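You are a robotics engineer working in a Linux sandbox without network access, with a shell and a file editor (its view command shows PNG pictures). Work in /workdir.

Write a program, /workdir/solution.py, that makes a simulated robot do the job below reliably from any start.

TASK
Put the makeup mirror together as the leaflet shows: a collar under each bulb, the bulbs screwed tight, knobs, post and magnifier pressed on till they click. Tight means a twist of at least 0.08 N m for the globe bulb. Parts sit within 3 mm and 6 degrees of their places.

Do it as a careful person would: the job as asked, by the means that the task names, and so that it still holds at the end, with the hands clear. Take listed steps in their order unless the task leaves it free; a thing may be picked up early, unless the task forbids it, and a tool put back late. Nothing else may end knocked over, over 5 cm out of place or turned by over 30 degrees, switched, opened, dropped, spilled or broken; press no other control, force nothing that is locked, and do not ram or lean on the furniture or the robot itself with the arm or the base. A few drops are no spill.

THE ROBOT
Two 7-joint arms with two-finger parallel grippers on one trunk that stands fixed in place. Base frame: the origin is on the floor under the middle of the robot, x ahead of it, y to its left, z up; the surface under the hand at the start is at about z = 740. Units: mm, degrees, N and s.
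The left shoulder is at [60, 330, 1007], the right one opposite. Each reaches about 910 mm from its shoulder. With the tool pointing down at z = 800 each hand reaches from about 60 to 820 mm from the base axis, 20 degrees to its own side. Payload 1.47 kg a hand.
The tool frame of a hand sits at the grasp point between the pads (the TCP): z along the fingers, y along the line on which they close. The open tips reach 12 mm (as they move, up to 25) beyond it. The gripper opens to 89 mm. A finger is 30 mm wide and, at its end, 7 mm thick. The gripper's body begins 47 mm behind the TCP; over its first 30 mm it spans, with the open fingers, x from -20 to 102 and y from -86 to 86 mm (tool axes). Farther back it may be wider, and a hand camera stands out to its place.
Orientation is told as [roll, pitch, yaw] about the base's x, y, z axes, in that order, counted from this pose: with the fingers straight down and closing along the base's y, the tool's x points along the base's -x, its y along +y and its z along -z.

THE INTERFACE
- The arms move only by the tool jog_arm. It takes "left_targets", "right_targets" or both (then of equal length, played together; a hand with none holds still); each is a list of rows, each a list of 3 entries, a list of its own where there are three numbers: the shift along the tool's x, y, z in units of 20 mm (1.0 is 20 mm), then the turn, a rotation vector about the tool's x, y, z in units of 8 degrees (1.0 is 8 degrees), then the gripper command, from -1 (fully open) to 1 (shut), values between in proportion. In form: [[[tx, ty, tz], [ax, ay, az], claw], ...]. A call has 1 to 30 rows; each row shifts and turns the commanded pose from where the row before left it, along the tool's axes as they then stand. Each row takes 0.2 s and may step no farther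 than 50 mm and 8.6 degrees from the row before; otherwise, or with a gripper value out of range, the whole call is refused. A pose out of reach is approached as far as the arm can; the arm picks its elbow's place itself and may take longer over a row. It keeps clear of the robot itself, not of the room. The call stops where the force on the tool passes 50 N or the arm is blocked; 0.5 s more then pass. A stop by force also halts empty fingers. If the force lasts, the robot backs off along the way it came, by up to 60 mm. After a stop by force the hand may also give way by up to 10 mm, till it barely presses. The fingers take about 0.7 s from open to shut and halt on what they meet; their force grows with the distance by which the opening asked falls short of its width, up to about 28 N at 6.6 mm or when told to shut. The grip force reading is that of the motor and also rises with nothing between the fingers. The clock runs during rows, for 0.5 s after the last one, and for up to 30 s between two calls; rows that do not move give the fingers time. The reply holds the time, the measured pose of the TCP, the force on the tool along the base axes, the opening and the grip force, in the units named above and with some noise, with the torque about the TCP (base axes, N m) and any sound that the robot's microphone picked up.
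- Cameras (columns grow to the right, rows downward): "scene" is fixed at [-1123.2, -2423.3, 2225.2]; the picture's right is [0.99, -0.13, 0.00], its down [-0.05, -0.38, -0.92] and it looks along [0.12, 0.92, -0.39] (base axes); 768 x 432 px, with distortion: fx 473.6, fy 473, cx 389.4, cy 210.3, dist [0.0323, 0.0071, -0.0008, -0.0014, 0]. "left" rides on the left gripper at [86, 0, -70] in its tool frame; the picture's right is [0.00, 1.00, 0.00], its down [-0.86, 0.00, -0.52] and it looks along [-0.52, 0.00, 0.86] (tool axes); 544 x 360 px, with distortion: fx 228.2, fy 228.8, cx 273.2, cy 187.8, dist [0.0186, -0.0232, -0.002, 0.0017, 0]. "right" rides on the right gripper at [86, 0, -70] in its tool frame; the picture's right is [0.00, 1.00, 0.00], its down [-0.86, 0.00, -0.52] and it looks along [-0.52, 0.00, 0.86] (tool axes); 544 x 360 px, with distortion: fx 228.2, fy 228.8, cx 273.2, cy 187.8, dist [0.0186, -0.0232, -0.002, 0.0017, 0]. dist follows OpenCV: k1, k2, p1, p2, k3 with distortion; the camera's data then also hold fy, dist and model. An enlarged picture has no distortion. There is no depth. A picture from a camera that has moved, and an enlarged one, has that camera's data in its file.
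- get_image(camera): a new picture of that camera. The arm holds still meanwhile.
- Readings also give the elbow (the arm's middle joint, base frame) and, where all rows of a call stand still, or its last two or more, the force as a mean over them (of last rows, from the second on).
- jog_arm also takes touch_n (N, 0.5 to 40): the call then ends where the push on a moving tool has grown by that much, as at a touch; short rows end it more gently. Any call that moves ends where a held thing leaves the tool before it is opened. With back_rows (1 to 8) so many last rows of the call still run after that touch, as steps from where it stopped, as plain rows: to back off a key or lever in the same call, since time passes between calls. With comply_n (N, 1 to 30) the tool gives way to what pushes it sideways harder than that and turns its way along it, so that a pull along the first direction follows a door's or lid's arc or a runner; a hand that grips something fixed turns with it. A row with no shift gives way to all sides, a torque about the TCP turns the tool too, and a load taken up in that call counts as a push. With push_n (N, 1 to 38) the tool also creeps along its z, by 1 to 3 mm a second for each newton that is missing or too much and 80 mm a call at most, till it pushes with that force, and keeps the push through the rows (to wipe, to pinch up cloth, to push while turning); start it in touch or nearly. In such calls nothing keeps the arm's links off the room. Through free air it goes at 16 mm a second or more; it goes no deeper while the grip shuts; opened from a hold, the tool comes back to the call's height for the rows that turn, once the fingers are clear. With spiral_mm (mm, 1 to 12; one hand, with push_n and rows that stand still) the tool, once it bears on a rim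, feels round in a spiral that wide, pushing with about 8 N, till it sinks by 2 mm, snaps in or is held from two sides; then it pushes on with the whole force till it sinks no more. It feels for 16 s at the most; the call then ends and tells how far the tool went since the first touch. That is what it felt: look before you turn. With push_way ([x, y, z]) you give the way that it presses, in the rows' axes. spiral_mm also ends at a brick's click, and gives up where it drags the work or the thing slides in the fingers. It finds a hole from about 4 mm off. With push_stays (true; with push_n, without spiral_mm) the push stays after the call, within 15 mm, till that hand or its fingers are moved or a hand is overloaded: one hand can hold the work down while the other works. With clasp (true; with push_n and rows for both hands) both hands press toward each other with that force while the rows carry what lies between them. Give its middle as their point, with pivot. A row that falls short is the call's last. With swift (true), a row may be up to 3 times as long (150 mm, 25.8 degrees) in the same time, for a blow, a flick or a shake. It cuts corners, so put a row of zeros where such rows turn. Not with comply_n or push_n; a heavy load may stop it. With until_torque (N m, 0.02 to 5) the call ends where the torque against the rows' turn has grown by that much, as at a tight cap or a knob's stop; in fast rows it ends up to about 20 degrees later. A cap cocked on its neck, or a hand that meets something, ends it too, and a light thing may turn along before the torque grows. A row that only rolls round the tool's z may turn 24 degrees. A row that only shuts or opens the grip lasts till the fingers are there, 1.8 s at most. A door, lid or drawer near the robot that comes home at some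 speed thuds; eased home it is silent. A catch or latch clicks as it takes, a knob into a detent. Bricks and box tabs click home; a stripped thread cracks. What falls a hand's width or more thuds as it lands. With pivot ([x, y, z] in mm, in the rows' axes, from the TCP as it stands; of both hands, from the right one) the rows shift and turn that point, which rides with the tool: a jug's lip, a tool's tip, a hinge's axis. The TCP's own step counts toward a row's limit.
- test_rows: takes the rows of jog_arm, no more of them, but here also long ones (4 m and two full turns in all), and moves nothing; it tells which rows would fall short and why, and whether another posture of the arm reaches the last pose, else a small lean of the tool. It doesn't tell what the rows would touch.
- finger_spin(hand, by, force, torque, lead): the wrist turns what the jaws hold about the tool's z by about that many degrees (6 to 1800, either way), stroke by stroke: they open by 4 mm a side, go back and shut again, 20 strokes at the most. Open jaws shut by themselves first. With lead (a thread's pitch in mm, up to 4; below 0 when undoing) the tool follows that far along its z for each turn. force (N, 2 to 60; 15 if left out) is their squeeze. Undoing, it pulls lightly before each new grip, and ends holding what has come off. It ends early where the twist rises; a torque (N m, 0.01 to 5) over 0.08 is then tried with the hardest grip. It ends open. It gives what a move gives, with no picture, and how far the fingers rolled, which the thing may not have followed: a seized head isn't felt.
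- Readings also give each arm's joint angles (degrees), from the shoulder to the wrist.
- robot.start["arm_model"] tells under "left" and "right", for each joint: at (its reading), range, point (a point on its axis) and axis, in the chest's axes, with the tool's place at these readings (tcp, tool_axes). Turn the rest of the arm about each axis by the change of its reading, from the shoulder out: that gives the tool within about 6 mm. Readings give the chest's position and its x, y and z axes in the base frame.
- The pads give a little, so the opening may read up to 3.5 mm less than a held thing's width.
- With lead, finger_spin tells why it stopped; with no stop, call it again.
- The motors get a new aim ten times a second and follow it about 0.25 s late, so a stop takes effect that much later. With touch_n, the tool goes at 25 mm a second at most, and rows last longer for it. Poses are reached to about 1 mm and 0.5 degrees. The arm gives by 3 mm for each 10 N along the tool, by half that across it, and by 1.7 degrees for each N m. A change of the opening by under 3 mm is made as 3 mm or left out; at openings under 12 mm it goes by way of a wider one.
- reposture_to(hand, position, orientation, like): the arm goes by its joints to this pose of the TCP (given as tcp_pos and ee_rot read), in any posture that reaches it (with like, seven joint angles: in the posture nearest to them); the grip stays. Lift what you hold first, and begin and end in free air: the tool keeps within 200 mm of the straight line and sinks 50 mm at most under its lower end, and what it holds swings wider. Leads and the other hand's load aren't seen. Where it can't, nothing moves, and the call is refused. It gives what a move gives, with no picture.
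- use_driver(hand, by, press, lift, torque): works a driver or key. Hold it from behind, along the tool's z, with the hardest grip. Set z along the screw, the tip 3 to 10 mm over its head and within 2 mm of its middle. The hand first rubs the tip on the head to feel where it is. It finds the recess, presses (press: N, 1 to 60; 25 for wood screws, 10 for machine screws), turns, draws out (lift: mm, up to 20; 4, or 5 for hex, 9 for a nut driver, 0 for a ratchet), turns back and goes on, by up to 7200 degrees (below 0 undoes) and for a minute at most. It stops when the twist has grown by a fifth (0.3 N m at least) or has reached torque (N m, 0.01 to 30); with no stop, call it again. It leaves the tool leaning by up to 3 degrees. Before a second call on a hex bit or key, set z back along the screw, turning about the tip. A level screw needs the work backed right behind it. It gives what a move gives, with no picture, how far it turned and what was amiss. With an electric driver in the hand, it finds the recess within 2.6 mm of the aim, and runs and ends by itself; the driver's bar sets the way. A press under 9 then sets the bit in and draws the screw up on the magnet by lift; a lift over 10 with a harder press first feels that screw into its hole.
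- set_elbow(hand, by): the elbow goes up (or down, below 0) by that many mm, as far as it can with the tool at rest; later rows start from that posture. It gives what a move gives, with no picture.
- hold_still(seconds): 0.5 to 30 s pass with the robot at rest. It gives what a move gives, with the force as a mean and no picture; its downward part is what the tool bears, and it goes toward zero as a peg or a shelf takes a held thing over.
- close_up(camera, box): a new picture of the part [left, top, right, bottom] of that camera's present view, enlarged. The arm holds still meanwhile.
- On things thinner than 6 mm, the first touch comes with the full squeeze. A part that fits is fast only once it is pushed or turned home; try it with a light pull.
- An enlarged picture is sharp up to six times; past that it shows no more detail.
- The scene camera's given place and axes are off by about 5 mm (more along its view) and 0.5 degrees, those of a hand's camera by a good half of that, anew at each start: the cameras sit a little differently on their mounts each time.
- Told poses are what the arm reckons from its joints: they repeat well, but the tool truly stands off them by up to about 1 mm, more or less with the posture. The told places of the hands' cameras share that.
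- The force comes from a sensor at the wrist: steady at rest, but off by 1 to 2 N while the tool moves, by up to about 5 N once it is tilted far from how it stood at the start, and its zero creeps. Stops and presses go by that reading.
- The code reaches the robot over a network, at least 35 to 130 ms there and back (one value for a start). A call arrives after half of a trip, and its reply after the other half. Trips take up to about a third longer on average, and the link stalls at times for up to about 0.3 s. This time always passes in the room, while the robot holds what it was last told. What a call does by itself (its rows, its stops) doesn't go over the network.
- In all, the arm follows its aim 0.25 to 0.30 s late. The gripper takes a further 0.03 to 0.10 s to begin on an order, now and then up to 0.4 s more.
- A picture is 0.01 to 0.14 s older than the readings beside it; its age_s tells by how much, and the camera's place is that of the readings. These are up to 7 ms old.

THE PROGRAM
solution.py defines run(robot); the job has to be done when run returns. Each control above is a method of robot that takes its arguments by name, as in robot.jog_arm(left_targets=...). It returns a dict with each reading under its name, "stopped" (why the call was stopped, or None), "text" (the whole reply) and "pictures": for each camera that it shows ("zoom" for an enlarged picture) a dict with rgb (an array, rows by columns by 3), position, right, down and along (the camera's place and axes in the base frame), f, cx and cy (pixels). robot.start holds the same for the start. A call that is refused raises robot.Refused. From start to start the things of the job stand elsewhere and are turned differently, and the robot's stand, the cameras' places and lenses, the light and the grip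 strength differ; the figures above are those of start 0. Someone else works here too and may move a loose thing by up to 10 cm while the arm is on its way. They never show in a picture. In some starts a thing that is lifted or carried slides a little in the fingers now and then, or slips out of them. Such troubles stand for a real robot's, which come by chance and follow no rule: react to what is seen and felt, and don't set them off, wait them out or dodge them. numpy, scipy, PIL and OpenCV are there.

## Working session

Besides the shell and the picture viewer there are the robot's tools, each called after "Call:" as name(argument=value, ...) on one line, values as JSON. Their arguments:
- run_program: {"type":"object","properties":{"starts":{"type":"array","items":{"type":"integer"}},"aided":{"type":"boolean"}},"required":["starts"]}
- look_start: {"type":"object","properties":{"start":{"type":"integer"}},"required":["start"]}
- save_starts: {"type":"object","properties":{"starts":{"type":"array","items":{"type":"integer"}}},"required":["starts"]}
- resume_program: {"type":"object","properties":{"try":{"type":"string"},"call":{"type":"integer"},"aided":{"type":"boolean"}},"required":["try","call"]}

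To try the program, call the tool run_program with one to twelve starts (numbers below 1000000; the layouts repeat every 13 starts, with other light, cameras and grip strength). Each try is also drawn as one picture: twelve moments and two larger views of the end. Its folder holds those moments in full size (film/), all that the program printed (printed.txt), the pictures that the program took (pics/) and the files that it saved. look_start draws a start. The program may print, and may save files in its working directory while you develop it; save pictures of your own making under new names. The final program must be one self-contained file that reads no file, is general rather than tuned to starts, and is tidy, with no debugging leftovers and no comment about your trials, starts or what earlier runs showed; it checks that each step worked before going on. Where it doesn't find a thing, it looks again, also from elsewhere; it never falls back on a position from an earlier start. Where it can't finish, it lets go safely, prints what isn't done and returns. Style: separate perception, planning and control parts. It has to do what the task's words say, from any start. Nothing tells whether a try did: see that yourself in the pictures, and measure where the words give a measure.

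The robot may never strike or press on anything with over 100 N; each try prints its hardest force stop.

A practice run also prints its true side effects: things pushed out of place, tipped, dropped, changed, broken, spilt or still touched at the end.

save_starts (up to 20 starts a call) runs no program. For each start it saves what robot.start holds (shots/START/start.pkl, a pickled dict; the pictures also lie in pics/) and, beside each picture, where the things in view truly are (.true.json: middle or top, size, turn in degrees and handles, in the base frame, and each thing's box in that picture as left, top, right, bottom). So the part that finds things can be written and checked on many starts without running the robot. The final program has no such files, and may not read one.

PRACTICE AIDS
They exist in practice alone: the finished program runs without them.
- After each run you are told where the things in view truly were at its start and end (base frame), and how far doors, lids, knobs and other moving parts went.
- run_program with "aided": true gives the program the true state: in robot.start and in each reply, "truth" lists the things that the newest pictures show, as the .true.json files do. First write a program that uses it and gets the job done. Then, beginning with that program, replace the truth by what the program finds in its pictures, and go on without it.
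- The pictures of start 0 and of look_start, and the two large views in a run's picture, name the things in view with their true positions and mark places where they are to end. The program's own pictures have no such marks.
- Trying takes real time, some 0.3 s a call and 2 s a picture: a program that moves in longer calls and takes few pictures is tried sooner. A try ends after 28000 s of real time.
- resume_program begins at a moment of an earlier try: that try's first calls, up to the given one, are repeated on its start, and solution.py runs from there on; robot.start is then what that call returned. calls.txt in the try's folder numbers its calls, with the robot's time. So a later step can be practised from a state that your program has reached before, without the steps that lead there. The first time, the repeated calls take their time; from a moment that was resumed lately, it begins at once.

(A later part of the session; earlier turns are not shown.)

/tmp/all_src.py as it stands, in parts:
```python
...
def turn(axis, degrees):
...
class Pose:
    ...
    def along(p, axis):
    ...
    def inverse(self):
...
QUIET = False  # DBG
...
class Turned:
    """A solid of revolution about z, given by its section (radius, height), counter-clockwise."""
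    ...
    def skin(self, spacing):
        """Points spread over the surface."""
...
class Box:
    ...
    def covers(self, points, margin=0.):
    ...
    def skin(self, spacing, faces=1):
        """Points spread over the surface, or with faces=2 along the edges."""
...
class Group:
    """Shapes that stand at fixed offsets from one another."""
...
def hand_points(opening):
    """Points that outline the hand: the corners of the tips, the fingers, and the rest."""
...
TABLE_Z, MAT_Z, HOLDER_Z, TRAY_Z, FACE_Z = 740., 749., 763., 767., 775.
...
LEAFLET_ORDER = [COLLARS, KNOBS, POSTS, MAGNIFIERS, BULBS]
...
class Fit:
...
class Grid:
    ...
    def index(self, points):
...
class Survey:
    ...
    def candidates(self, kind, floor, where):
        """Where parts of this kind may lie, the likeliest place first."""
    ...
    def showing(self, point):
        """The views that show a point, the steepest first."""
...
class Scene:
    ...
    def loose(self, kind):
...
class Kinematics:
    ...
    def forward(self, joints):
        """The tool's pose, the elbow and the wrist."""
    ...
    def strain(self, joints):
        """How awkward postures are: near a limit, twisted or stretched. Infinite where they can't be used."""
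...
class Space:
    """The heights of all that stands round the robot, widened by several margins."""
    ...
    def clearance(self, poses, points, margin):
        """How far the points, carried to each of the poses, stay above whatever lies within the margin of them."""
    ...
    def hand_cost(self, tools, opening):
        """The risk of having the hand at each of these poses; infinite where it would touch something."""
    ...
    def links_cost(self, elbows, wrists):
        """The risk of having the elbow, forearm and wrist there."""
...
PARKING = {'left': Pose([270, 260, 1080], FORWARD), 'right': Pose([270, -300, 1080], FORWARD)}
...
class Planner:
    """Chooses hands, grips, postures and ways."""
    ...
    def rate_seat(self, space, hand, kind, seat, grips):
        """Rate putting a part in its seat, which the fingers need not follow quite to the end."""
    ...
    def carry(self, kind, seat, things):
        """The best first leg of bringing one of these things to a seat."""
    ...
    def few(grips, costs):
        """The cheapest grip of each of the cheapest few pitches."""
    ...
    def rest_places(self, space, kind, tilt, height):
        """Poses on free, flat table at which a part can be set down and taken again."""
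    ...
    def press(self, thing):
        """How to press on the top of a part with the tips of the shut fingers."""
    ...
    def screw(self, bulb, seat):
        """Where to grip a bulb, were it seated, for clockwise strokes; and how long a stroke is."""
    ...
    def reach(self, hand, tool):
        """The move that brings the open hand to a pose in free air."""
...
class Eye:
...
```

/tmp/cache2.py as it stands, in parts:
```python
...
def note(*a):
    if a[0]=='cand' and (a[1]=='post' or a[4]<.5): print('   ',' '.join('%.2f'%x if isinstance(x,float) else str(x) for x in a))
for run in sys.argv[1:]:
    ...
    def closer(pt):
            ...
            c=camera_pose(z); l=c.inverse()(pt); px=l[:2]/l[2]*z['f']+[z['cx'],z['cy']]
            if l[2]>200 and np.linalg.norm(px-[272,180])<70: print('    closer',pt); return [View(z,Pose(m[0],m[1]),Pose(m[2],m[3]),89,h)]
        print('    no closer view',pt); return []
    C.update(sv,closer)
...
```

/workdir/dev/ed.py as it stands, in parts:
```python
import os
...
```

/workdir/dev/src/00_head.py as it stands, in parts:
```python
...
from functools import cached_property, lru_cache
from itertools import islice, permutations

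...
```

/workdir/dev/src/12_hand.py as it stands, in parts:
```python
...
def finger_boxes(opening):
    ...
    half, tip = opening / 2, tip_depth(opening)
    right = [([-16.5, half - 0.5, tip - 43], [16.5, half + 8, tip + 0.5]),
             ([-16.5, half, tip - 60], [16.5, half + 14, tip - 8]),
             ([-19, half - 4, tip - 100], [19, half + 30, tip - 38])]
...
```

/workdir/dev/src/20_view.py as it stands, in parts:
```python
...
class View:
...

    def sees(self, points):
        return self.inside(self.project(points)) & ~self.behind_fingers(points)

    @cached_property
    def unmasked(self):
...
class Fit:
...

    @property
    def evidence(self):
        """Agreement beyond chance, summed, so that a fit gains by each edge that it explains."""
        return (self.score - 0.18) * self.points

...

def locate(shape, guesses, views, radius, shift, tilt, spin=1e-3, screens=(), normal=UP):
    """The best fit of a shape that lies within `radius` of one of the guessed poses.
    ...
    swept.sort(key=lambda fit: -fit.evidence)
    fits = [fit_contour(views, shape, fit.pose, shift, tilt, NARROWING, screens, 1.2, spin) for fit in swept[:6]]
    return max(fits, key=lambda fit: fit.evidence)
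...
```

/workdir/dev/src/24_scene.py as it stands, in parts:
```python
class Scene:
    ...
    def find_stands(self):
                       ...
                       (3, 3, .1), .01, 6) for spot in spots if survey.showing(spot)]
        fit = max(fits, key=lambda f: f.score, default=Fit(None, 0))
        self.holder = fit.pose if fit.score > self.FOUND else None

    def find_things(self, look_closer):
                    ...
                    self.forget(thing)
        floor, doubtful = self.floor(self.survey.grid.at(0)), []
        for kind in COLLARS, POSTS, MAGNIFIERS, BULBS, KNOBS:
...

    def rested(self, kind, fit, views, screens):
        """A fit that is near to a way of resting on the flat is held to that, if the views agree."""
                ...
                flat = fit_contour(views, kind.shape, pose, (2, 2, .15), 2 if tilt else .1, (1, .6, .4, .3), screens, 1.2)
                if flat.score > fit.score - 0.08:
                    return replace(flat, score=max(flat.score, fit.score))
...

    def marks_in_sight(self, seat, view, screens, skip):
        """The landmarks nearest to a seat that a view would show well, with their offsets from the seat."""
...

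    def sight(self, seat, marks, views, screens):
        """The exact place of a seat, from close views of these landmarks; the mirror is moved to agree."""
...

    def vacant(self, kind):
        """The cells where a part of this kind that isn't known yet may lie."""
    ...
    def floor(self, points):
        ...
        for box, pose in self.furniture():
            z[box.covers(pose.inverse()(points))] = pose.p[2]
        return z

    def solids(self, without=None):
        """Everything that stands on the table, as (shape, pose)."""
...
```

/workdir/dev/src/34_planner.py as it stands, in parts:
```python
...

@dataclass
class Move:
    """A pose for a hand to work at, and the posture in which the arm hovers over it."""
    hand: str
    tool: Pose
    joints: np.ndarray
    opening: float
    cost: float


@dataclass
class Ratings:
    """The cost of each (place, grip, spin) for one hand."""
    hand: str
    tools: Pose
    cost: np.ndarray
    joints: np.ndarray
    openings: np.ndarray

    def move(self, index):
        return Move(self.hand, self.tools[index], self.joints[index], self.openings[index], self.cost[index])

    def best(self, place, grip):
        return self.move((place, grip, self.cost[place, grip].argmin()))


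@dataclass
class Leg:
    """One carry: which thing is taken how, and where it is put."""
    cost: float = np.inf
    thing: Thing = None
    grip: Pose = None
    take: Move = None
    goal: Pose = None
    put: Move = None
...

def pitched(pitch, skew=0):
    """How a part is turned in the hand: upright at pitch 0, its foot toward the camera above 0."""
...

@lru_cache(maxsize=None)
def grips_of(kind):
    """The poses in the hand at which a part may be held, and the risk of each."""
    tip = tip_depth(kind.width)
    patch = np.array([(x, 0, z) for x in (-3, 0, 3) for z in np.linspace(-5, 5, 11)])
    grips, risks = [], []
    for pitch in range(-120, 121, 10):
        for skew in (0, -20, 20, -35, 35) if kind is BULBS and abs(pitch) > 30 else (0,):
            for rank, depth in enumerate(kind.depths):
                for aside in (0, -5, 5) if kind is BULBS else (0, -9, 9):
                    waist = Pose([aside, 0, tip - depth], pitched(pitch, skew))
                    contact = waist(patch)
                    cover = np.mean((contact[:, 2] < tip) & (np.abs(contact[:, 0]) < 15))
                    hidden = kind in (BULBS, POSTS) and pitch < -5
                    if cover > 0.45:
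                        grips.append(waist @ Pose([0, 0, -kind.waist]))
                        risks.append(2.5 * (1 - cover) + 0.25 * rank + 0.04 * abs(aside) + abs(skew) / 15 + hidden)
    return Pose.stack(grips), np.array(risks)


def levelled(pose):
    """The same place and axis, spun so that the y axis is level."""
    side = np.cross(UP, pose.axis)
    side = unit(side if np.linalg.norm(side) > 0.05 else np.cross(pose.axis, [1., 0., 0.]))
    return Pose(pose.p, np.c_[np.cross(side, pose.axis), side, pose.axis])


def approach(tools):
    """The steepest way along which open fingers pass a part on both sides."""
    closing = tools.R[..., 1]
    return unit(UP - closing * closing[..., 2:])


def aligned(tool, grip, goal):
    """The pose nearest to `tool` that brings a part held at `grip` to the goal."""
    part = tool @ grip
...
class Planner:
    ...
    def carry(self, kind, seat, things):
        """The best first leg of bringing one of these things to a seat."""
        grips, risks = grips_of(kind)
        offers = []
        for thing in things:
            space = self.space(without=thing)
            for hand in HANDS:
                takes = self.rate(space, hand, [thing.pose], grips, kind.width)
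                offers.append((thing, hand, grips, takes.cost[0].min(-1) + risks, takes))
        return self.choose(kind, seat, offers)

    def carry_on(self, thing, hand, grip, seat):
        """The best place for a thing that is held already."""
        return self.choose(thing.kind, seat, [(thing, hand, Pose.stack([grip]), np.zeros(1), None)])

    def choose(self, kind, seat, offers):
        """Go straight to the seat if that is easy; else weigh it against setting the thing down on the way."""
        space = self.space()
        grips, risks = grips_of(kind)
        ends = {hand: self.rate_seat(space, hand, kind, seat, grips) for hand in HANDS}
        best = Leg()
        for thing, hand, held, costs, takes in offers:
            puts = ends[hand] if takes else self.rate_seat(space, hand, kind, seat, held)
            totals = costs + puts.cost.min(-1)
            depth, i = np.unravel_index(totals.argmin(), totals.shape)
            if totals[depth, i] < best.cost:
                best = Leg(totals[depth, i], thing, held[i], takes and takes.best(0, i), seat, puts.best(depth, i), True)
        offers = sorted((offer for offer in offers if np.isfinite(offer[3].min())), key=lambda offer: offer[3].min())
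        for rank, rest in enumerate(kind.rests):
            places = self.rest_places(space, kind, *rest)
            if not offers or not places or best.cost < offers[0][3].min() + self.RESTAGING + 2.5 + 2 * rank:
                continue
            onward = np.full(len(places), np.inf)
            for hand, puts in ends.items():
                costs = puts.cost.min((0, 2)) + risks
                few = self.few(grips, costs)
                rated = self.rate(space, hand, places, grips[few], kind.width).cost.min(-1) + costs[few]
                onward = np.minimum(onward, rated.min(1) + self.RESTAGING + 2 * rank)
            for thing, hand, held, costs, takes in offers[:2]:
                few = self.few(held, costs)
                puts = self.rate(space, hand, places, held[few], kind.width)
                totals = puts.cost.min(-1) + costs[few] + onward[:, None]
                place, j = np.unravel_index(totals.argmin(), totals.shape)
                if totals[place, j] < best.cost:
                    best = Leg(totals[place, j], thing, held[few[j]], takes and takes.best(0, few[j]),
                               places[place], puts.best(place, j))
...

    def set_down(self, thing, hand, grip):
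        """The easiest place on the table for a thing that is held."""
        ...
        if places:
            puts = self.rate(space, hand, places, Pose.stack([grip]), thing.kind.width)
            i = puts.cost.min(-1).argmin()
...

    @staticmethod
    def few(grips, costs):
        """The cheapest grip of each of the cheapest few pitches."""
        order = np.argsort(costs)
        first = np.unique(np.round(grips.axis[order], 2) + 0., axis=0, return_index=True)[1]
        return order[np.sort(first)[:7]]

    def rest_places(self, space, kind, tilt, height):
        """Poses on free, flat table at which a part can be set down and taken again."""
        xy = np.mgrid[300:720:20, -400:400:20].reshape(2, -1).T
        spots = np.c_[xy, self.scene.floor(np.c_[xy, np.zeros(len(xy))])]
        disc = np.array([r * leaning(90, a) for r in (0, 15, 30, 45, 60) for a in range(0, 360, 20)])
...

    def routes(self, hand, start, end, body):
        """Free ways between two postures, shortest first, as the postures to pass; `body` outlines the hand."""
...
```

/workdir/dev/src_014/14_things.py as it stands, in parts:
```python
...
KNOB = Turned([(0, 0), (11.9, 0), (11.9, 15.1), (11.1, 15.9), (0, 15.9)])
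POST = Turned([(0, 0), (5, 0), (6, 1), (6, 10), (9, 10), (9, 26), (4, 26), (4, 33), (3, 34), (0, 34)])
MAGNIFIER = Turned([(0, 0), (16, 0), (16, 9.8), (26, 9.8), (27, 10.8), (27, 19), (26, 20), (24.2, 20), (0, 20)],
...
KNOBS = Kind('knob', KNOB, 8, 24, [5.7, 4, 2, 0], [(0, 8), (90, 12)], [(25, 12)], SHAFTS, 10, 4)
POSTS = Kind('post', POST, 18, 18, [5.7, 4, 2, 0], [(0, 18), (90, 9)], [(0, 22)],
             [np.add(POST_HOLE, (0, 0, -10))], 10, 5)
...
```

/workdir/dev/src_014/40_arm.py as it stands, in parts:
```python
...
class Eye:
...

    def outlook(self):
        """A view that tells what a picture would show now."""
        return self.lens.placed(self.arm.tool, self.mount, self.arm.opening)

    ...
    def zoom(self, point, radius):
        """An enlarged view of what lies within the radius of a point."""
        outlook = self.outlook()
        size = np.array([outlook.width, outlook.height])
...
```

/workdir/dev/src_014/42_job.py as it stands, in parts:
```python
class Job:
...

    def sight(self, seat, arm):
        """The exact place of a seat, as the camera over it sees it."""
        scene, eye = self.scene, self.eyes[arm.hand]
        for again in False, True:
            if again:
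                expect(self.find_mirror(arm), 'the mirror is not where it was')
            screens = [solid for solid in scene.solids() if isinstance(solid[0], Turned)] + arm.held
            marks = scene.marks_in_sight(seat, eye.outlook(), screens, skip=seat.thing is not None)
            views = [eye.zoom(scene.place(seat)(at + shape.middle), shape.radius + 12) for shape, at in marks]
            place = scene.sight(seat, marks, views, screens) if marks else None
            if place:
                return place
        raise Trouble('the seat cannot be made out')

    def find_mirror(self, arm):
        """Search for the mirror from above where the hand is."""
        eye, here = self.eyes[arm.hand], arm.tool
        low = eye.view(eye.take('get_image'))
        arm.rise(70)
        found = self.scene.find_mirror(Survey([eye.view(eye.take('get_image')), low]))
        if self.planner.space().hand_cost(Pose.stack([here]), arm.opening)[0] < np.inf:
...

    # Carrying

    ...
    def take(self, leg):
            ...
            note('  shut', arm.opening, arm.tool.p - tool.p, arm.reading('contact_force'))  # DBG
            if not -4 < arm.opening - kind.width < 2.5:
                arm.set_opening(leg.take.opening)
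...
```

View /tmp/z.png

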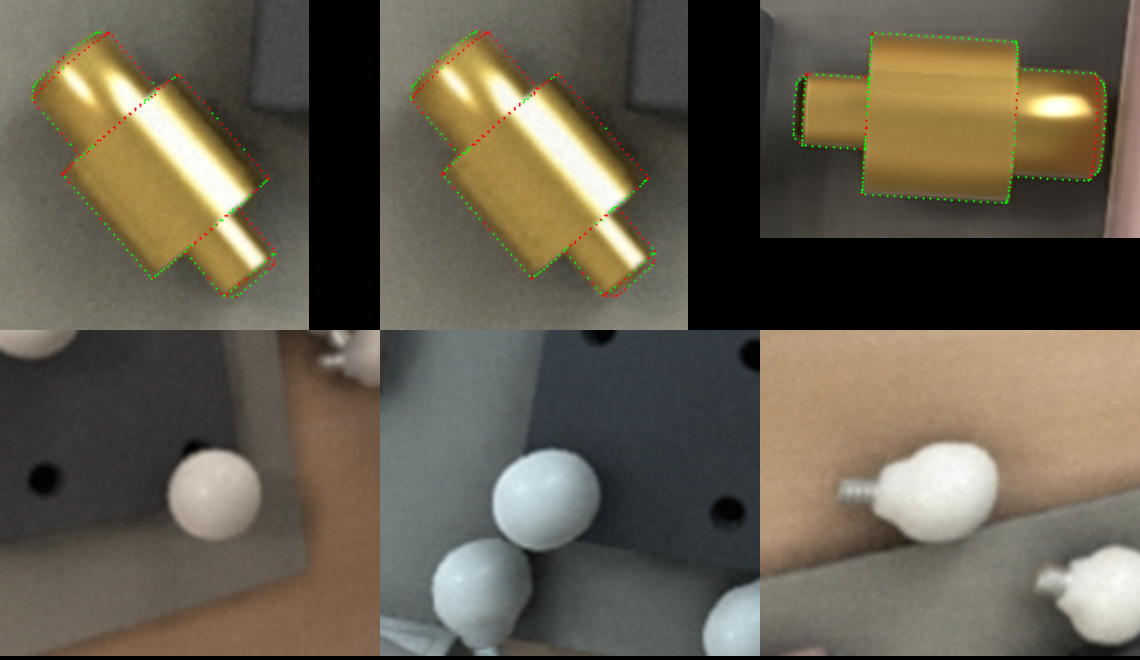

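```bash
cd /workdir/dev/src; cat > /tmp/e.py <<'E'
exec(open('/workdir/dev/ed.py').read())
sub('14_things.py',"POST = Turned([(0, 0), (5, 0), (6, 1), (6, 10), (9, 10), (9, 26), (4, 26), (4, 33), (3, 34), (0, 34)])",
 "POST = Turned([(0, 0), (5.85, 0), (5.85, 10), (8.85, 10), (8.85, 26), (3.85, 26), (3.85, 33), (2.9, 34), (0, 34)])")
sub('20_view.py','''    def sees(self, points):
        return self.inside(self.project(points)) & ~self.behind_fingers(points)

''','')
sub('20_view.py',"spin=1e-3, screens=(), normal=UP):","spin=1e-3, screens=(), normal=UP, few=6):")
sub('20_view.py',"for fit in swept[:6]]","for fit in swept[:few]]")
between('24_scene.py','        floor, doubtful = ','    def rested','''        for kind in COLLARS, POSTS, BULBS, MAGNIFIERS, KNOBS:
            if self.missing(kind):
                self.search(kind, look_closer)

    def search(self, kind, look_closer):
        """Go through the places where a missing part may lie, with a closer look at the doubtful ones."""
        survey, looks = self.survey, self.missing(kind) + 3
        for xy in survey.candidates(kind, self.floor(survey.grid.at(0)), self.vacant(kind)):
            views = survey.showing(np.r_[xy, FACE_Z])[:5]
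            if views and self.wanted(kind, xy):
                fit = self.recognise(kind, xy, views)
                found = fit.score > self.SURE and len(views) > 1
                note('cand', kind.name, xy, len(views), fit.score, fit.pose.p, angle(fit.pose.axis, UP))  # DBG
                if not found and looks and (close := look_closer(np.r_[xy, FACE_Z - 10])):
                    fit, looks = self.recognise(kind, xy, close + views[:2]), looks - 1
                    found = fit.score > self.FOUND + 0.05
                    note('cand close', kind.name, xy, len(views), fit.score, fit.pose.p, angle(fit.pose.axis, UP))  # DBG
                if found and self.wanted(kind, fit.pose([0, 0, kind.waist])):
                    self.add(Thing(kind, fit.pose))

    def wanted(self, kind, xy):
        return self.missing(kind) and self.vacant(kind)[self.survey.grid.index(xy)]

    def recognise(self, kind, xy, views, known=None):
        """Fit a part of this kind near a place, in whichever way it rests there."""
        floor = self.floor(np.array([[*xy, 0]]))[0]
        screens = self.screens(np.r_[xy, floor], known)
        ways = [[resting(kind, np.r_[xy, floor + height], leaning(tilt, heading))
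                 for heading in range(0, 360 if tilt else 1, 15)] for tilt, height in kind.rests + kind.perches]
        ways += [[self.place(seat).shifted(kind.holds * share * UP) for share in (0, 1)] for seat in self.seats
                 if seat.kind is kind and np.linalg.norm(self.place(seat).p[:2] - xy) < 20]
        fit = max((locate(kind.shape, guesses, views, 0.35 * kind.width, (5, 5, 3), 10, screens=screens, few=3)
                   for guesses in ways), key=lambda f: f.evidence)
        if known:
            same = locate(kind.shape, [known.pose], views, 6, (3, 3, 1), 5, screens=screens)
            fit = same if same.evidence > 0.9 * fit.evidence else fit
        return self.rested(kind, fit, views, screens)

''')
# sighting
between('24_scene.py','    def marks_in_sight','    def vacant','''    def marks_in_sight(self, seat, view, held):
        """The landmarks nearest to a seat that a view would show: (shape, offset from the seat, share in sight)."""
        marks = []
        for shape, at in sorted(self.landmarks(), key=lambda mark: np.linalg.norm(np.subtract(mark[1], seat.at)))[:5]:
            pose = self.mirror @ Pose(at)
            share = Outline(view, shape, pose, 2, self.beside([pose.p]) + held).share
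            marks += [(shape, np.subtract(at, seat.at), share)] if share > 0.45 else []
        return marks[:3]

    def beside(self, spots):
        """The parts and fittings that stand near these spots, but on none of them."""
        return [(shape, pose) for shape, pose in self.solids() if isinstance(shape, Turned) and
                4 < np.linalg.norm((pose.p - spots)[:, :2], axis=1).min() < 130]

    def sight(self, seat, marks, views, held):
        """The exact place of a seat, from close views of these landmarks; the mirror is moved to agree."""
        place, group = self.place(seat), Group([mark[:2] for mark in marks])
        screens = self.beside([place(at) for _, at, _ in marks]) + held
        fit = fit_contour(views, group, place, (3, 3, .6), .3, NARROWING, screens, 1.2, 1.5)
        for i in range(len(views)):
            other = locate(group, [place], views[i:] + views[:i], 9, (3, 3, .6), .3, 1.5, screens)
            fit = max(fit, other, key=lambda f: f.evidence)
        nearest = fit_contour(views[:1], Group([marks[0][:2]]), fit.pose, (1, 1, .05), .05, (.6, .4, .3, .3), screens)
        note('  sight', [round(m[2], 2) for m in marks], fit.score, fit.pose.p - place.p, 'own', nearest.score, nearest.pose.p - fit.pose.p, nearest.pose.p)  # DBG
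        if min(fit.score, nearest.score) < self.FOUND:
            return None
        spin = Rotation.from_matrix(fit.pose.R @ place.R.T).as_rotvec()[2]
        self.shift_mirror(self.mirror.turned(about(2, spin), place.p).shifted((nearest.pose.p - place.p) * [1, 1, 0]))
        return nearest.pose

    def seated(self, seat, place, view, held):
        """Fit the part that should stand in a seat, at any height at which it may do so."""
        screens = self.screens(place.p, seat.thing) + held
        fits = [fit_contour([view], seat.kind.shape, place.shifted(height * place.axis), (.5, .5, 3), 3,
                            (1.5, 1, .6, .4, .3), screens, 1.2) for height in np.arange(0, seat.kind.holds + 2, 2.5)]
        return max(fits, key=lambda fit: fit.evidence)

''')
between('42_job.py','    def sight(','    # Carrying','''    def sight(self, seat, arm):
        """The exact place of a seat, seen from where the hand hovers or, if need be, from beside that."""
        scene, eye, hover = self.scene, self.eyes[arm.hand], arm.tool

        def marks_from(tool):
            return scene.marks_in_sight(seat, eye.outlook(tool), arm.held(tool))

        def doubt(tool):
            return -min(0.75, sum(share for _, at, share in marks_from(tool) if not at[:2].any()))

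        for tool in sorted(self.planner.sidesteps(hover, arm.outline()), key=doubt)[:3]:
            if tool is not hover or arm.tool.gap(hover)[0] > 5:
                arm.jog(tool)
            marks = marks_from(arm.tool)
            views = [eye.zoom(scene.place(seat)(at + shape.middle), shape.radius + 12) for shape, at, _ in marks]
            if place := marks and scene.sight(seat, marks, views, arm.held(arm.tool)):
                return place
        raise Trouble('the seat is not where it was')

''')
sub('40_arm.py','''    @property
    def held(self):
        """What the hand holds, as a list of (shape, pose)."""
        return [(self.load.thing.kind.shape, self.part)] if self.load else []''','''    def held(self, tool):
        """What the hand holds, as a list of (shape, pose), with the hand at this pose."""
        return [(self.load.thing.kind.shape, tool @ self.load.grip)] if self.load else []''')
sub('40_arm.py','''    def outlook(self):
        """A view that tells what a picture would show now."""
        return self.lens.placed(self.arm.tool, self.mount, self.arm.opening)''','''    def outlook(self, tool):
        """A view that tells what a picture would show with the hand at this pose."""
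        return self.lens.placed(tool, self.mount, self.arm.opening)''')
sub('40_arm.py',"outlook = self.outlook()","outlook = self.outlook(self.arm.tool)")
# routes
between('34_planner.py','    def routes(',None,'''    def sidesteps(self, tool, body):
        """A pose, and free ones near it from which the camera looks past the fingers differently."""
        way = unit(np.cross(tool.R[:, 1], UP))
        steps = [tool.shifted(far * way + high * UP) for far, high in ((30, 5), (50, 20), (0, 40), (-30, 20))]
        room = self.space().clearance(Pose.stack(steps), body, Space.BODY)
        return [tool] + [step for step, gap in zip(steps, room) if gap > 8]

    def waypoints(self, space, hand, start, end):
        """Postures in free air that may help on the way between two postures."""
        kinematics, stops = self.kinematics[hand], []
        for joints in start, end, (start + end) / 2:
            tool = kinematics.forward(joints)[0]
            inward = unit((kinematics.shoulder - tool.p) * [1, 1, 0])
            upright = swing(tool.axis, -UP) @ tool.R
            tools = [tool.shifted(rise * UP + back_off * inward) for rise, back_off in ((60, 0), (120, 50), (200, 130))]
            tools += [Pose(tools[-1].p, upright), Pose([430, 0.45 * kinematics.shoulder[1], 990], upright)]
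            for options in kinematics.postures(Pose.stack(tools))[0]:
                change = np.abs(options - joints).sum(1) / 30 + kinematics.strain(options)
                stops += [options[np.nanargmin(change)]] if np.isfinite(change).any() else []
        homes = Pose.stack([Pose([x, kinematics.shoulder[1] * share, 1020], FORWARD)
                            for x, share in ((450, 0.4), (350, 0.7))])
        return stops + [joints for cost, joints in zip(*self.postures(space, hand, homes)) if np.isfinite(cost)]

    def routes(self, hand, start, end, body):
        """Free ways between two postures, shortest first, as the postures to pass; `body` outlines the hand."""
        kinematics, space = self.kinematics[hand], self.space()
        stops = [start, end] + self.waypoints(space, hand, start, end)
        lengths = np.abs(np.array(stops)[:, None] - stops).max(-1) + 30

        @lru_cache(maxsize=None)
        def free(a, b):
            steps = int(lengths[a, b] / 2)
            tools, elbows, wrists = kinematics.forward(np.linspace(stops[a], stops[b], steps))
            room = np.c_[np.minimum(space.clearance(tools, body, space.BODY) - 18, 0),
                         np.where(np.isfinite(space.links_cost(elbows, wrists)), 0, -100)]
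            bearable = np.minimum(room[0] * (a == 0), room[-1] * (b == 1)) - 2
            stray = np.linalg.norm(tools.p - np.linspace(tools.p[0], tools.p[-1], steps), axis=1)
            return (room >= bearable).all() and stray.max() < 170 and tools.p[:, 2].min() > tools.p[[0, -1], 2].min() - 40

        ways = [(0, *via, 1) for count in range(4) for via in permutations(range(2, len(stops)), count)]
        for way in sorted(ways, key=lambda w: lengths[w[:-1], w[1:]].sum()):
            if all(free(a, b) for a, b in zip(way, way[1:])):
                yield [stops[i] for i in way[1:-1]]


''')
# grips
between('34_planner.py','@lru_cache(maxsize=None)\ndef grips_of','def levelled','''@lru_cache(maxsize=None)
def grips_of(kind):
    """The poses in the hand at which a part may be held by its waist, and the risk of each."""
    tip = tip_depth(kind.width)
    patch = np.array([(x, 0, z) for x in (-3, 0, 3) for z in np.linspace(-5, 5, 11)])
    asides = {BULBS: (0, -5, 5), POSTS: (0, -1.5, 1.5, -3, 3, -6, 6, -9, 9)}.get(kind, (0, -9, 9))
    grips, risks = [], []
    for pitch in range(-120, 121, 10):
        skews = (0, -20, 20, -35, 35) if kind is BULBS and abs(pitch) > 30 else (0,)
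        for skew, (rank, depth), aside in product(skews, enumerate(kind.depths), asides):
            waist = Pose([aside, 0, tip - depth], pitched(pitch, skew))
            contact = waist(patch)
            cover = np.mean((contact[:, 2] < tip) & (np.abs(contact[:, 0]) < 15))
            hidden = kind in (BULBS, POSTS) and pitch < -5
            if cover > 0.45:
                grips.append(waist @ Pose([0, 0, -kind.waist]))
                risks.append(2.5 * (1 - cover) + 0.25 * rank + 0.04 * abs(aside) + abs(skew) / 15 + hidden)
    return Pose.stack(grips), np.array(risks)


@lru_cache(maxsize=None)
def end_grips_of(kind):
    """The same for a lying part that is taken by its two ends."""
    tip, centred = tip_depth(kind.shape.high), Pose(-kind.shape.middle)
    choices = list(product((-90, 90), enumerate(kind.depths[:2]), (0, -4, 4, -8, 8, -11, 11)))
    grips = [Pose([aside, 0, tip - depth], pitched(0, skew)) @ centred for skew, (_, depth), aside in choices]
    return Pose.stack(grips), np.array([2 + 0.5 * rank + 0.08 * abs(aside) for _, (rank, _), aside in choices])


def span(kind, grip):
    """How far a part that is held at this grip keeps the fingers apart."""
    return kind.shape.high if abs(grip.axis[1]) > 0.9 else kind.width


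''')
sub('00_head.py',"from itertools import islice, permutations","from itertools import islice, permutations, product")
between('34_planner.py','        grips, risks = grips_of(kind)\n        offers = []','    def carry_on','''        offers = []
        for thing in things:
            space, lying = self.space(without=thing), kind in (KNOBS, POSTS) and angle(thing.pose.axis, UP) > 60
            for hand, (grips, risks) in product(HANDS, [grips_of(kind)] + lying * [end_grips_of(kind)]):
                takes = self.rate(space, hand, [thing.pose], grips, span(kind, grips[0]))
                offers.append((thing, hand, grips, takes.cost[0].min(-1) + risks, takes))
        return self.choose(kind, seat, offers)

''')
sub('34_planner.py',"puts = ends[hand] if takes else","puts = ends[hand] if held is grips else")
sub('34_planner.py',"puts = self.rate(space, hand, places, held[few], kind.width)","puts = self.rate(space, hand, places, held[few], span(kind, held[0]))")
sub('34_planner.py',"Pose.stack([grip]), thing.kind.width)","Pose.stack([grip]), span(thing.kind, grip))")
sub('42_job.py',"if not -4 < arm.opening - kind.width < 2.5:","if not -4 < arm.opening - span(kind, leg.grip) < 2.5:")
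sub('12_hand.py',"""([-16.5, half - 0.5, tip - 43], [16.5, half + 8, tip + 0.5]),
             ([-16.5, half, tip - 60], [16.5, half + 14, tip - 8]),""","""([-15, half - 0.5, tip - 43], [16, half + 8, tip + 0.5]),
             ([-15, half, tip - 60], [16, half + 14, tip - 8]),""")
E
python3 /tmp/e.py; cd /tmp; sed -i "s/    if a\[0\]=='cand' and (a\[1\]=='post' or a\[4\]<.5)/    if a[0]=='cand close' or a[0]=='cand' and a[4]<.5/; s/print('    closer',pt); //; s/print('    no closer view',pt); return \[\]/return []/" cache2.py; (python3 cache2.py 014_start{39,40,41,43,44,45} > c1.txt &  python3 cache2.py 014_start{46,47,48,49,50,51} > c2.txt; wait); cat c1.txt c2.txt | cut -c1-90 | grep -v -E ' 0\.[12][0-9] \['
```

```text
    cand bulb [ 495.  -322.5] 4 0.37 [ 528.63 -340.83  754.96] 70.76
39 0 {} 33
    cand collar [ 682.5 -197.5] 5 0.47 [ 682.56 -197.24  748.95] 0.00
    cand close collar [ 682.5 -197.5] 5 0.70 [ 682.67 -197.36  748.89] 0.00
    cand collar [ 590.  -227.5] 5 0.50 [ 590.25 -227.85  748.8 ] 0.01
    cand close collar [ 590.  -227.5] 5 0.68 [ 590.59 -228.74  748.91] 0.01
    cand collar [ 750. -195.] 5 0.42 [ 750.28 -195.1   748.98] 0.00
    cand close collar [ 750. -195.] 5 0.64 [ 750.73 -195.26  748.89] 0.00
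    cand post [ 542.5 -205. ] 5 0.45 [ 543.41 -203.78  751.4 ] 1.46
    cand close post [ 542.5 -205. ] 5 0.55 [ 543.05 -204.29  749.01] 0.00
    cand knob [ 535. -345.] 5 0.50 [ 536.32 -346.02  748.97] 0.00
    cand knob [197.5 415. ] 1 0.47 [193.72 431.75 752.  ] 89.79
    cand knob [217.5 -97.5] 2 0.31 [210.86 -90.36 752.  ] 90.35
40 1 {'knob': 1} 40
41 2 {} 32
    cand collar [ 600.  -337.5] 5 0.49 [ 599.   -337.75  748.84] 0.01
    cand close collar [ 600.  -337.5] 5 0.65 [ 598.29 -337.52  748.89] 0.00
    cand collar [ 752.5 -397.5] 4 0.47 [ 751.34 -398.07  748.9 ] 0.00
    cand close collar [ 752.5 -397.5] 4 0.63 [ 750.47 -398.68  748.91] 0.00
    cand collar [ 670.  -402.5] 4 0.48 [ 671.99 -401.94  748.88] 0.00
    cand close collar [ 670.  -402.5] 4 0.64 [ 670.47 -402.46  748.91] 0.00
    cand collar [ 692.5 -195. ] 5 0.48 [ 692.22 -194.89  747.17] 3.93
    cand close collar [ 692.5 -195. ] 5 0.56 [ 691.9  -194.32  748.95] 0.01
43 4 {'post': 1} 39
44 5 {} 32
45 6 {} 30
46 7 {} 33
47 8 {} 31
    cand close collar [ 535. -270.] 4 0.32 [ 538.31 -275.12  766.98] 90.49
    cand post [ 532.5 -275. ] 4 0.45 [ 533.26 -253.47  758.  ] 90.32
    cand close post [ 532.5 -275. ] 4 0.73 [ 533.28 -253.97  757.99] 89.88
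48 9 {'collar': 1} 33
49 10 {} 32
50 11 {'post': 1} 44
51 12 {} 30
```

```bash
cd /tmp; cat > /tmp/t8.py <<'E'
exec(open('/workdir/dev/lib.py').read())
os.chdir('/tmp'); QUIET=True
def gd(k,g):
    w=g([0,0,k.waist]); return 'p%.0f%s x%.0f d%.0f'%(math.degrees(math.atan2(-g.axis[0],-g.axis[2])),'s%.0f'%math.degrees(math.asin(np.clip(g.axis[1],-1,1))) if abs(g.axis[1])>.1 else '',w[0],tip_depth(k.width)-w[2])
only=os.environ.get('ONLY','')
for s in [int(a) for a in sys.argv[1:]]:
    C=scene_of(s); P=Planner(C,kins()); t=time.time(); print('==',s,s%13)
    for ss,c,h in (43,[583.3,-246.3,758],42),(50,[554,-173.5,758],-58):
        if ss==s and C.missing(POSTS): C.add(Thing(POSTS,Pose.along(np.array(c)-17*leaning(90,h),leaning(90,h))))
    J={h:P.reach(h,PARKING[h]).joints for h in HANDS}; PK=dict(J)
    def go(m,load=None):
        o=''
        for h,j,op,ld in (HANDS[m.hand=='left'],PK[HANDS[m.hand=='left']],50,None),(m.hand,m.joints,m.opening,load):
            if J[h] is j: continue
            body=np.vstack(list(hand_points(round(op)))+([ld[1](ld[0].shape.skin(5))] if ld else []))
            r=next(P.routes(h,J[h],j,body),None)
            if r is None: o+='!ROUTE'; pickle.dump((h,J[h],j,body,[(t.kind.name,t.pose.p,t.pose.R) for t in C.things]),open(f'/tmp/route{s}.pkl','wb'))
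            elif len(r)>1: o+='~%d'%len(r)
            J[h]=j
        return o
    for k in LEAFLET_ORDER:
        seats=sorted([x for x in C.seats if x.kind is k],key=lambda x:-min(np.linalg.norm(C.place(x).p-K.shoulder) for K in P.kinematics.values()))
        out=[]
        for seat in seats:
            o=''
            if only and k.name not in only:
                if C.loose(k): seat.thing=C.loose(k)[0]; seat.thing.pose=C.place(seat); seat.done=True
                continue
            for n in range(4):
                if not C.loose(k): break
                L=P.carry(k,C.place(seat),C.loose(k))
                if not np.isfinite(L.cost): o+='FAIL'; break
                o+=go(L.take); C.things.remove(L.thing); o+=go(replace(L.put,opening=k.width),(k,L.grip)); C.things.append(L.thing)
                o+='%s%.1f%s%s'%(L.take.hand[0],L.cost,'[%s]'%gd(k,L.grip) if L.cost>3 or not L.final else '','' if L.final else '>%.0f>'%angle(L.goal.axis,UP))
                L.thing.pose=L.goal
                if L.final:
                    seat.thing=L.thing; seat.done=True
                    if k is BULBS: m,st=P.screw(L.thing,L.goal); o+='S%d/%.0f'%(st,angle(m.tool.axis,-UP) if m.hand else -1); o+=go(m) if m.hand else 'FAIL'
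                    elif k is not COLLARS: m=P.press(L.thing); o+='P%.0f'%(m.cost)+go(m)
                    break
            out.append(o)
        if out: print(k.name[:3],' | '.join(out))
    print(round(time.time()-t),'s')
E
ONLY=post python3 t8.py 43 48 50; (python3 t8.py 39 40 41 43 44 45 > c1.txt &  python3 t8.py 46 47 48 49 50 51 > c2.txt; wait); cat c1.txt c2.txt | grep -e == -e ^bul -e FAIL -e ROUTE -e ' s$'
```

```text
== 43 4
pos FAIL
3 s
== 48 9
pos FAIL
3 s
== 50 11
pos FAIL
3 s
== 39 0
bul l1.1S60/30 | l0.8S120/10 | r2.1S165/20 | l4.1[p50 x0 d11]S165/0 | r5.8[p40 x-5 d7]S165/0 | l10.0[p110 x-5 d4]>70>r2.1S165/0
68 s
== 40 1
col r0.3 | l1.3 | r0.2 | r1.7 | r2.6 | FAIL
bul l0.0S165/0 | l1.8S165/0 | l2.2S165/0 | l2.7S165/0 | l2.9S165/0 | l7.5[p80 x0 d7]>70>l2.1S165/10
85 s
== 41 2
bul l2.2S120/20 | l3.8[p50 x0 d11]S120/20 | l3.9[p40 x0 d11]S165/0 | l4.1[p60 x-5 d11]S165/0~2 | l5.6[p40 x-5 d7]S165/0 | l6.1[p100 x0 d11]>70>l2.2S165/0
71 s
== 43 4
pos FAIL
bul l0.7S90/20 | l1.9S120/20 | l3.7[p50 x0 d11]S165/0 | l5.7[p80 x0 d7]>70>l2.1S165/0 | l7.4[p90 x0 d4]>70>l2.2S165/0 | l7.6[p-60 x5 d4]S165/0
75 s
== 44 5
bul l0.2S120/20 | l2.2S165/10 | l4.0[p40 x0 d11]S165/10 | l5.4[p80 x0 d11]>70>l2.1S165/0 | l6.2[p60 x-5 d4]S165/0 | l7.5[p110 x0 d11]>70>r2.1S165/0
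90 s
== 45 6
bul l3.6[p40 x0 d11]S90/30 | l4.2[p50 x0 d7]S120/20 | l5.4[p80 x0 d11]>70>l2.2S165/0 | l5.6[p80 x0 d7]>70>r2.1S165/0 | l5.7[p50 x-5 d4]S165/0 | l9.2[p70s-20 x-5 d7]>70>r2.1S165/0
82 s
== 46 7
bul l0.2S165/10 | l5.5[p-60 x5 d11]S165/0 | l5.9[p80 x0 d11]>70>r2.2S165/0 | l5.1[p60 x0 d4]S165/0 | l6.1[p90 x0 d7]>70>r2.1S165/0 | l8.2[p80 x0 d7]>70>l2.1S165/0
95 s
== 47 8
bul l0.6S90/19 | l3.5[p50 x0 d11]S120/1 | l5.1[p40 x-5 d4]S165/1 | l7.5[p110 x5 d11]>70>l2.4S165/1 | l7.5[p90 x0 d4]>70>l2.2S165/1 | l8.6[p90s20 x5 d11]>70>l2.2S165/1
86 s
== 48 9
pos FAIL
bul l3.5[p50 x0 d11]S90/30 | r3.7[p40 x0 d11]S165/0 | l5.6[p80 x0 d7]>70>r2.1S120/0 | l7.4[p80 x-5 d4]>70>r2.1S165/0 | l9.8[p100s-20 x5 d7]>70>l2.2S165/0 | l10.3[p110s20 x5 d7]>70>r2.2S165/0
78 s
== 49 10
bul l1.0S90/30 | l3.6[p50 x0 d11]S120/10 | l3.9[p40 x0 d11]S165/20 | l4.5[p50 x-5 d11]S165/0 | l5.4[p80 x0 d11]>70>l2.1S165/0 | l9.5[p70s-35 x-5 d4]>70>l2.1S165/0
73 s
== 50 11
pos FAIL
bul l0.0S165/0 | l2.4S165/0 | l4.0[p60 x5 d11]S165/0 | l4.6[p40 x-5 d4]S165/0 | l6.2[p90 x-5 d11]>70>r2.2S165/0 | l3.5[p40 x0 d11]S165/0
72 s
== 51 12
bul l1.2S165/1 | l4.0[p40 x-5 d11]S165/1 | l5.5[p80 x0 d11]>70>r2.2S165/1 | l6.3[p80 x5 d4]>70>l2.1S165/1 | l7.4[p80 x-5 d4]>70>r2.1S165/1 | l7.6[p100 x5 d11]>70>l2.2S165/1
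82 s
```

```bash
cd /tmp; cat > /tmp/p.py <<'E'
exec(open('/workdir/dev/lib.py').read())
os.chdir('/tmp'); QUIET=True
exec(open('/tmp/t8.py').read().split('\n',2)[2].split('only=')[0])
for s,c,h in (43,[583.3,-246.3,758],42),(50,[554,-173.5,758],-58),(48,0,0):
    C=scene_of(s); P=Planner(C,kins()); k=POSTS
    if c: C.add(Thing(POSTS,Pose.along(np.array(c)-17*leaning(90,h),leaning(90,h))))
    C.things=[t for t in C.things if t.kind not in (COLLARS,KNOBS)]
    th=C.loose(k)[0]; sp=P.space(th)
    for g,r in grips_of(k),end_grips_of(k):
        c=P.rate(sp,'right',[th.pose],g,span(k,g[0])).cost[0].min(-1)+r
        print(s,'take',[(gd(k,g[i]),round(float(c[i]),1)) for i in P.few(g,c) if c[i]<99])
g,r=grips_of(k); seat=[x for x in C.seats if x.kind is k][0]
c=P.rate_seat(sp,'right',k,C.place(seat),g).cost.min((0,2))+r
pit=np.array([round(math.degrees(math.atan2(-x[0],-x[2]))) for x in g.axis])
def by(c): return ' '.join('%s=%.1f'%(gd(k,g[np.where(pit==p,c,np.inf).argmin()]),c[pit==p].min()) for p in np.unique(pit) if c[pit==p].min()<99)
print('seat',by(c))
for rest in k.rests:
    pl=P.rest_places(sp,k,*rest); c=P.rate(sp,'right',pl,g,18).cost.min((0,2))+r; print(rest,len(pl),by(c))
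E
python3 p.py
```

```text
43 take [('p90 x0 d6', 0.0), ('p80 x-3 d6', 0.2), ('p100 x6 d6', 0.3), ('p70 x-9 d6', 0.7), ('p-90 x0 d6', 1.0), ('p110 x6 d4', 1.0), ('p-100 x-3 d6', 1.2)]
43 take [('p-180s-90 x0 d6', 2.0), ('p-0s90 x0 d6', 2.0)]
50 take [('p110 x9 d0', 6.1), ('p-110 x-9 d0', 7.1)]
50 take []
48 take [('p-90 x0 d6', 2.2), ('p90 x0 d6', 2.2), ('p80 x0 d4', 2.6), ('p110 x9 d0', 3.5), ('p-80 x2 d4', 3.7), ('p70 x-2 d2', 3.9), ('p-120 x-9 d2', 4.1)]
48 take []
seat p-60 x-9 d4=4.8 p-50 x-9 d4=3.9 p-40 x-3 d6=3.1 p-30 x0 d6=2.4 p-20 x0 d6=2.0 p-10 x-6 d6=1.3 p-0 x0 d6=0.0 p10 x6 d6=0.4 p20 x0 d6=1.0 p30 x2 d6=1.5 p40 x6 d6=2.3 p50 x6 d6=3.1 p60 x9 d4=4.7
(0, 18) 8 p-60 x0 d6=4.0 p-50 x0 d6=3.1 p-40 x0 d6=2.4 p-30 x0 d6=1.8 p-20 x0 d6=1.5 p-10 x0 d6=1.1 p-0 x0 d6=0.0 p10 x0 d6=0.1 p20 x0 d6=0.4 p30 x0 d6=0.8 p40 x0 d6=1.4
(90, 9) 96 p-120 x-9 d4=2.6 p-110 x-9 d6=1.7 p-100 x-3 d6=1.2 p-90 x0 d6=1.0 p-80 x6 d6=1.4 p-70 x6 d4=2.0 p-60 x9 d4=2.6 p-50 x9 d4=3.2 p30 x-9 d4=4.0 p40 x-9 d4=2.9 p50 x-9 d4=2.2 p60 x-9 d4=1.6 p70 x-9 d6=0.7 p80 x-3 d6=0.2 p90 x0 d6=0.0 p100 x6 d6=0.4 p110 x6 d4=1.0 p120 x9 d4=1.6
```

```bash
cd /workdir/dev/src; cat > /tmp/e.py <<'E'
exec(open('/workdir/dev/ed.py').read())
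sub('34_planner.py',"POSTS: (0, -1.5, 1.5, -3, 3, -6, 6, -9, 9)}","POSTS: np.arange(-9, 9.1, 1.5)}")
sub('14_things.py',"18, 18, [5.7, 4, 2, 0]","18, 18, [5.7, 4, 2.4, 1.2, 0]")
between('34_planner.py','    @staticmethod\n    def few','    def rest_places','''    @staticmethod
    def few(space, kind, place, grips, costs):
        """Of the grips that leave the hand room at a resting place, the cheapest one of each of a few pitches."""
        order = np.argsort(costs)[:np.isfinite(costs).sum()]
        room = [space.hand_cost(levelled(place) @ Pose(R=turn(UP, spin)) @ grips[order].inverse(), span(kind, grips[0]))
                for spin in (0, 90, 180, 270)]
        order = np.r_[order[np.isfinite(room).any(0)], costs.argmin()]
        first = np.unique(np.round(grips.axis[order], 2) + 0., axis=0, return_index=True)[1]
        return order[np.sort(first)[:7]]

''')
sub('34_planner.py',"self.few(grips, costs)","self.few(space, kind, places[0], grips, costs)")
sub('34_planner.py',"self.few(held, costs)","self.few(space, kind, places[0], held, costs)")
E
python3 /tmp/e.py; cd /tmp; ONLY=post python3 t8.py 43 48 50; cat > /tmp/p.py <<'E'
exec(open('/workdir/dev/lib.py').read())
os.chdir('/tmp'); QUIET=True
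for s in 39,40,41,43,44,45,46,47,48,49,50,51:
    C=scene_of(s); print(s,C.holder and C.holder.p, [t.waist for t in C.loose(POSTS)])
C=scene_of(40); P=Planner(C,kins()); sp=P.space()
for seat in C.seats[:6]:
    g,r=grips_of(COLLARS); print(C.place(seat).p,[P.rate_seat(sp,h,COLLARS,C.place(seat),g).cost.min().round(1) for h in HANDS])
for th in C.loose(COLLARS):
    sp=P.space(th); print(th.waist,th.pose.axis,[P.rate(sp,h,[th.pose],g,36).cost.min().round(1) for h in HANDS])
E
python3 p.py
```

```text
== 43 4
pos FAIL
5 s
== 48 9
pos r10.1[p40 x-9 d0]>0>r0.1P0
14 s
== 50 11
pos FAIL
5 s
39 [ 563.23 -275.02  762.94] [array([ 563.34, -275.08,  769.84])]
40 [ 543.01 -203.17  762.97] [array([ 543.05, -204.29,  767.01])]
41 [ 581.3  -214.98  762.97] [array([ 581.64, -214.82,  769.88])]
43 [ 232.54 -130.04  763.  ] []
44 [ 532.55 -252.17  763.01] [array([ 532.02, -251.87,  770.91])]
45 [ 591.19 -240.37  762.99] [array([ 591.53, -240.27,  770.06])]
46 [ 189.38 -439.73  763.  ] [array([ 550.97, -182.17,  770.92])]
47 [ 545.4  -294.59  762.97] [array([ 544.97, -294.82,  770.88])]
48 [ 536.47 -309.67  762.97] [array([ 532.18, -271.93,  758.02])]
49 [ 606.71 -103.54  762.98] [array([ 607.73, -103.59,  770.13])]
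50 [ 542.21 -208.02  762.95] []
51 [ 525.94 -394.65  763.  ] [array([ 525.75, -394.32,  770.94])]
[673.47  81.75 774.29] [np.float64(0.0), np.float64(0.1)]
[652.76   2.4  774.29] [np.float64(0.0), np.float64(0.0)]
[632.06 -76.94 774.3 ] [np.float64(0.1), np.float64(0.0)]
[441.25 142.35 773.59] [np.float64(0.1), np.float64(0.1)]
[420.54  63.   773.6 ] [np.float64(0.0), np.float64(0.0)]
[399.83 -16.34 773.6 ] [np.float64(0.0), np.float64(0.0)]
[ 767.51 -236.84  751.76] [ 0.04 -0.01  1.  ] [np.float64(inf), np.float64(inf)]
[ 682.67 -197.36  755.39] [-0. -0.  1.] [np.float64(1.0), np.float64(0.0)]
[ 590.59 -228.74  755.41] [-0.  0.  1.] [np.float64(0.4), np.float64(0.0)]
[ 685.52 -265.29  752.89] [-0.01 -0.01  1.  ] [np.float64(inf), np.float64(0.0)]
[ 750.73 -195.26  755.39] [-0. -0.  1.] [np.float64(2.8), np.float64(0.1)]
[ 592.62 -171.14  755.35] [-0.  0.  1.] [np.float64(0.2), np.float64(0.0)]
```

```bash
cd /workdir/dev/src; cat > /tmp/e.py <<'E'
exec(open('/workdir/dev/ed.py').read())
sub('34_planner.py',"np.arange(-9, 9.1, 1.5)","(0, -1.5, 1.5, -3, 3, -6, 6, -9, 9, -12.5, 12.5)")
between('34_planner.py','    def choose(','    def set_down','''    def choose(self, kind, seat, offers):
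        """Go straight to the seat if that is easy; else weigh it against setting the thing down on the way."""
        space, grips, best = self.space(), grips_of(kind)[0], Leg()
        ends = {hand: self.rate_seat(space, hand, kind, seat, grips) for hand in HANDS}
        for offer in offers:
            puts = ends[offer.hand] if offer.grips is grips else self.rate_seat(space, offer.hand, kind, seat, offer.grips)
            best = min(best, replace(offer.leg([seat, seat], puts), final=True))
        offers = sorted((offer for offer in offers if np.isfinite(offer.costs.min())), key=lambda o: o.costs.min())
        to_go = {hand: puts.cost.min((0, 2)) for hand, puts in ends.items()}
        for rank, rest in enumerate(kind.rests):
            places, toll = self.rest_places(space, kind, *rest), self.RESTAGING + 2 * rank
            if not offers or not places or best.cost < offers[0].costs.min() + toll + 2.5:
                break
            onward = toll + np.min([self.retake_costs(space, hand, kind, places, to_go[hand]) for hand in HANDS], 0)
            for offer in offers[:2]:
                few = self.few(space, kind, places[0], offer.grips, offer.costs)
                puts = self.rate(space, offer.hand, places, offer.grips[few], span(kind, offer.grips[0]))
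                best = min(best, offer.leg(places, puts, few, onward[:, None]))
            for hand in HANDS if np.isinf(best.cost) else ():
                puts = self.rate(space, hand, [places[onward.argmin()]], grips, kind.width)
                to_go[hand] = np.minimum(to_go[hand], puts.cost.min((0, 2)) + onward.min())
        return best

    def retake_costs(self, space, hand, kind, places, to_go):
        """What it costs to take a part from each place and finish, given what finishing costs with each grip."""
        grips, risks = grips_of(kind)
        few = self.few(space, kind, places[0], grips, to_go + risks)
        return (self.rate(space, hand, places, grips[few], kind.width).cost.min(-1) + (to_go + risks)[few]).min(1)

''')
between('34_planner.py','@dataclass\nclass Leg:','def pitched','''@dataclass
class Leg:
    """One carry: which thing is taken how, and where it is put."""
    cost: float = np.inf
    thing: Thing = None
    grip: Pose = None
    take: Move = None
    goal: Pose = None
    put: Move = None
    final: bool = False

    def __lt__(self, other):
        return self.cost < other.cost


@dataclass
class Offer:
    """The grips at which one hand can have one thing, what each costs, and how the thing is taken."""
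    thing: Thing
    hand: str
    grips: Pose
    costs: np.ndarray
    takes: Ratings = None

    def leg(self, places, puts, chosen=slice(None), onward=0.):
        """The cheapest carry to one of the places, which `puts` rates for the chosen grips."""
        totals = puts.cost.min(-1) + self.costs[chosen] + onward
        place, column = np.unravel_index(totals.argmin(), totals.shape)
        grip = np.arange(len(self.costs))[chosen][column]
        return Leg(totals.min(), self.thing, self.grips[grip], self.takes and self.takes.best(0, grip), places[place],
                   puts.best(place, column))


''')
sub('34_planner.py',"offers.append((thing, hand, grips, takes.cost[0].min(-1) + risks, takes))","offers.append(Offer(thing, hand, grips, takes.cost[0].min(-1) + risks, takes))")
sub('34_planner.py',"[(thing, hand, Pose.stack([grip]), np.zeros(1), None)]","[Offer(thing, hand, Pose.stack([grip]), np.zeros(1))]")
sub('24_scene.py',"fit = max(fits, key=lambda f: f.score, default=Fit(None, 0))\n        self.holder = fit.pose if fit.score > self.FOUND else None",
 "fit = max(fits, key=lambda f: f.evidence, default=Fit(None, 0))\n        note('holder', [(round(float(f.score), 2), f.points) for f in fits], fit.pose.p)  # DBG\n        self.holder = fit.pose if fit.score > 0.3 else None")
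sub('24_scene.py',"if flat.score > fit.score - 0.08:","if flat.score > fit.score - 0.08 or waist[2] < floor + height - 0.5:")
sub('24_scene.py','''            z[box.covers(pose.inverse()(points))] = pose.p[2]
''','''            z[box.covers(pose.inverse()(points))] = pose.p[2]
        if self.holder:
            z[np.linalg.norm((points - self.holder.p)[..., :2], axis=-1) < 7] = HOLDER_Z - 10
''')
E
python3 /tmp/e.py; cd /tmp; sed -i "s/if a\[0\]=='cand close' or a\[0\]=='cand' and a\[4\]<.5/if a[0]=='holder'/" cache2.py;  (python3 cache2.py 014_start{40,43} > c1.txt &  python3 cache2.py 014_start{46,50} > c2.txt; wait); cat c1.txt c2.txt; ONLY=post python3 t8.py 43 48 50
```

```text
    holder [(0.22, 146), (0.27, 212), (0.23, 204), (0.19, 279), (0.4, 204), (0.43, 1450), (0.22, 131), (0.28, 184)] [ 543.01 -203.17  762.97]
40 1 {'knob': 1} 40
    holder [(0.4, 1473), (0.19, 790), (0.28, 213), (0.19, 811), (0.28, 363), (0.38, 150), (0.49, 242), (0.15, 780)] [ 561.23 -215.9   762.97]
43 4 {'post': 1} 40
    holder [(0.26, 291), (0.39, 213), (0.39, 213), (0.46, 213), (0.47, 157), (0.47, 157), (0.22, 1065), (0.28, 325)] [232.7   92.77 763.  ]
46 7 {} 35
    holder [(0.53, 1530), (0.21, 172), (0.27, 213), (0.24, 213), (0.26, 289), (0.22, 811), (0.22, 796), (0.18, 1065)] [ 542.21 -208.02  762.95]
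50 11 {'post': 1} 38
== 43 4
pos r16.3[p-180s-90 x0 d6]>90>l9.1[p40 x-9 d0]>0>l0.1P0
19 s
== 48 9
pos r9.9[p30 x-12 d2]>0>r0.0P0
11 s
== 50 11
pos r15.2[p30 x-12 d1]>0>l0.1P0
12 s
```

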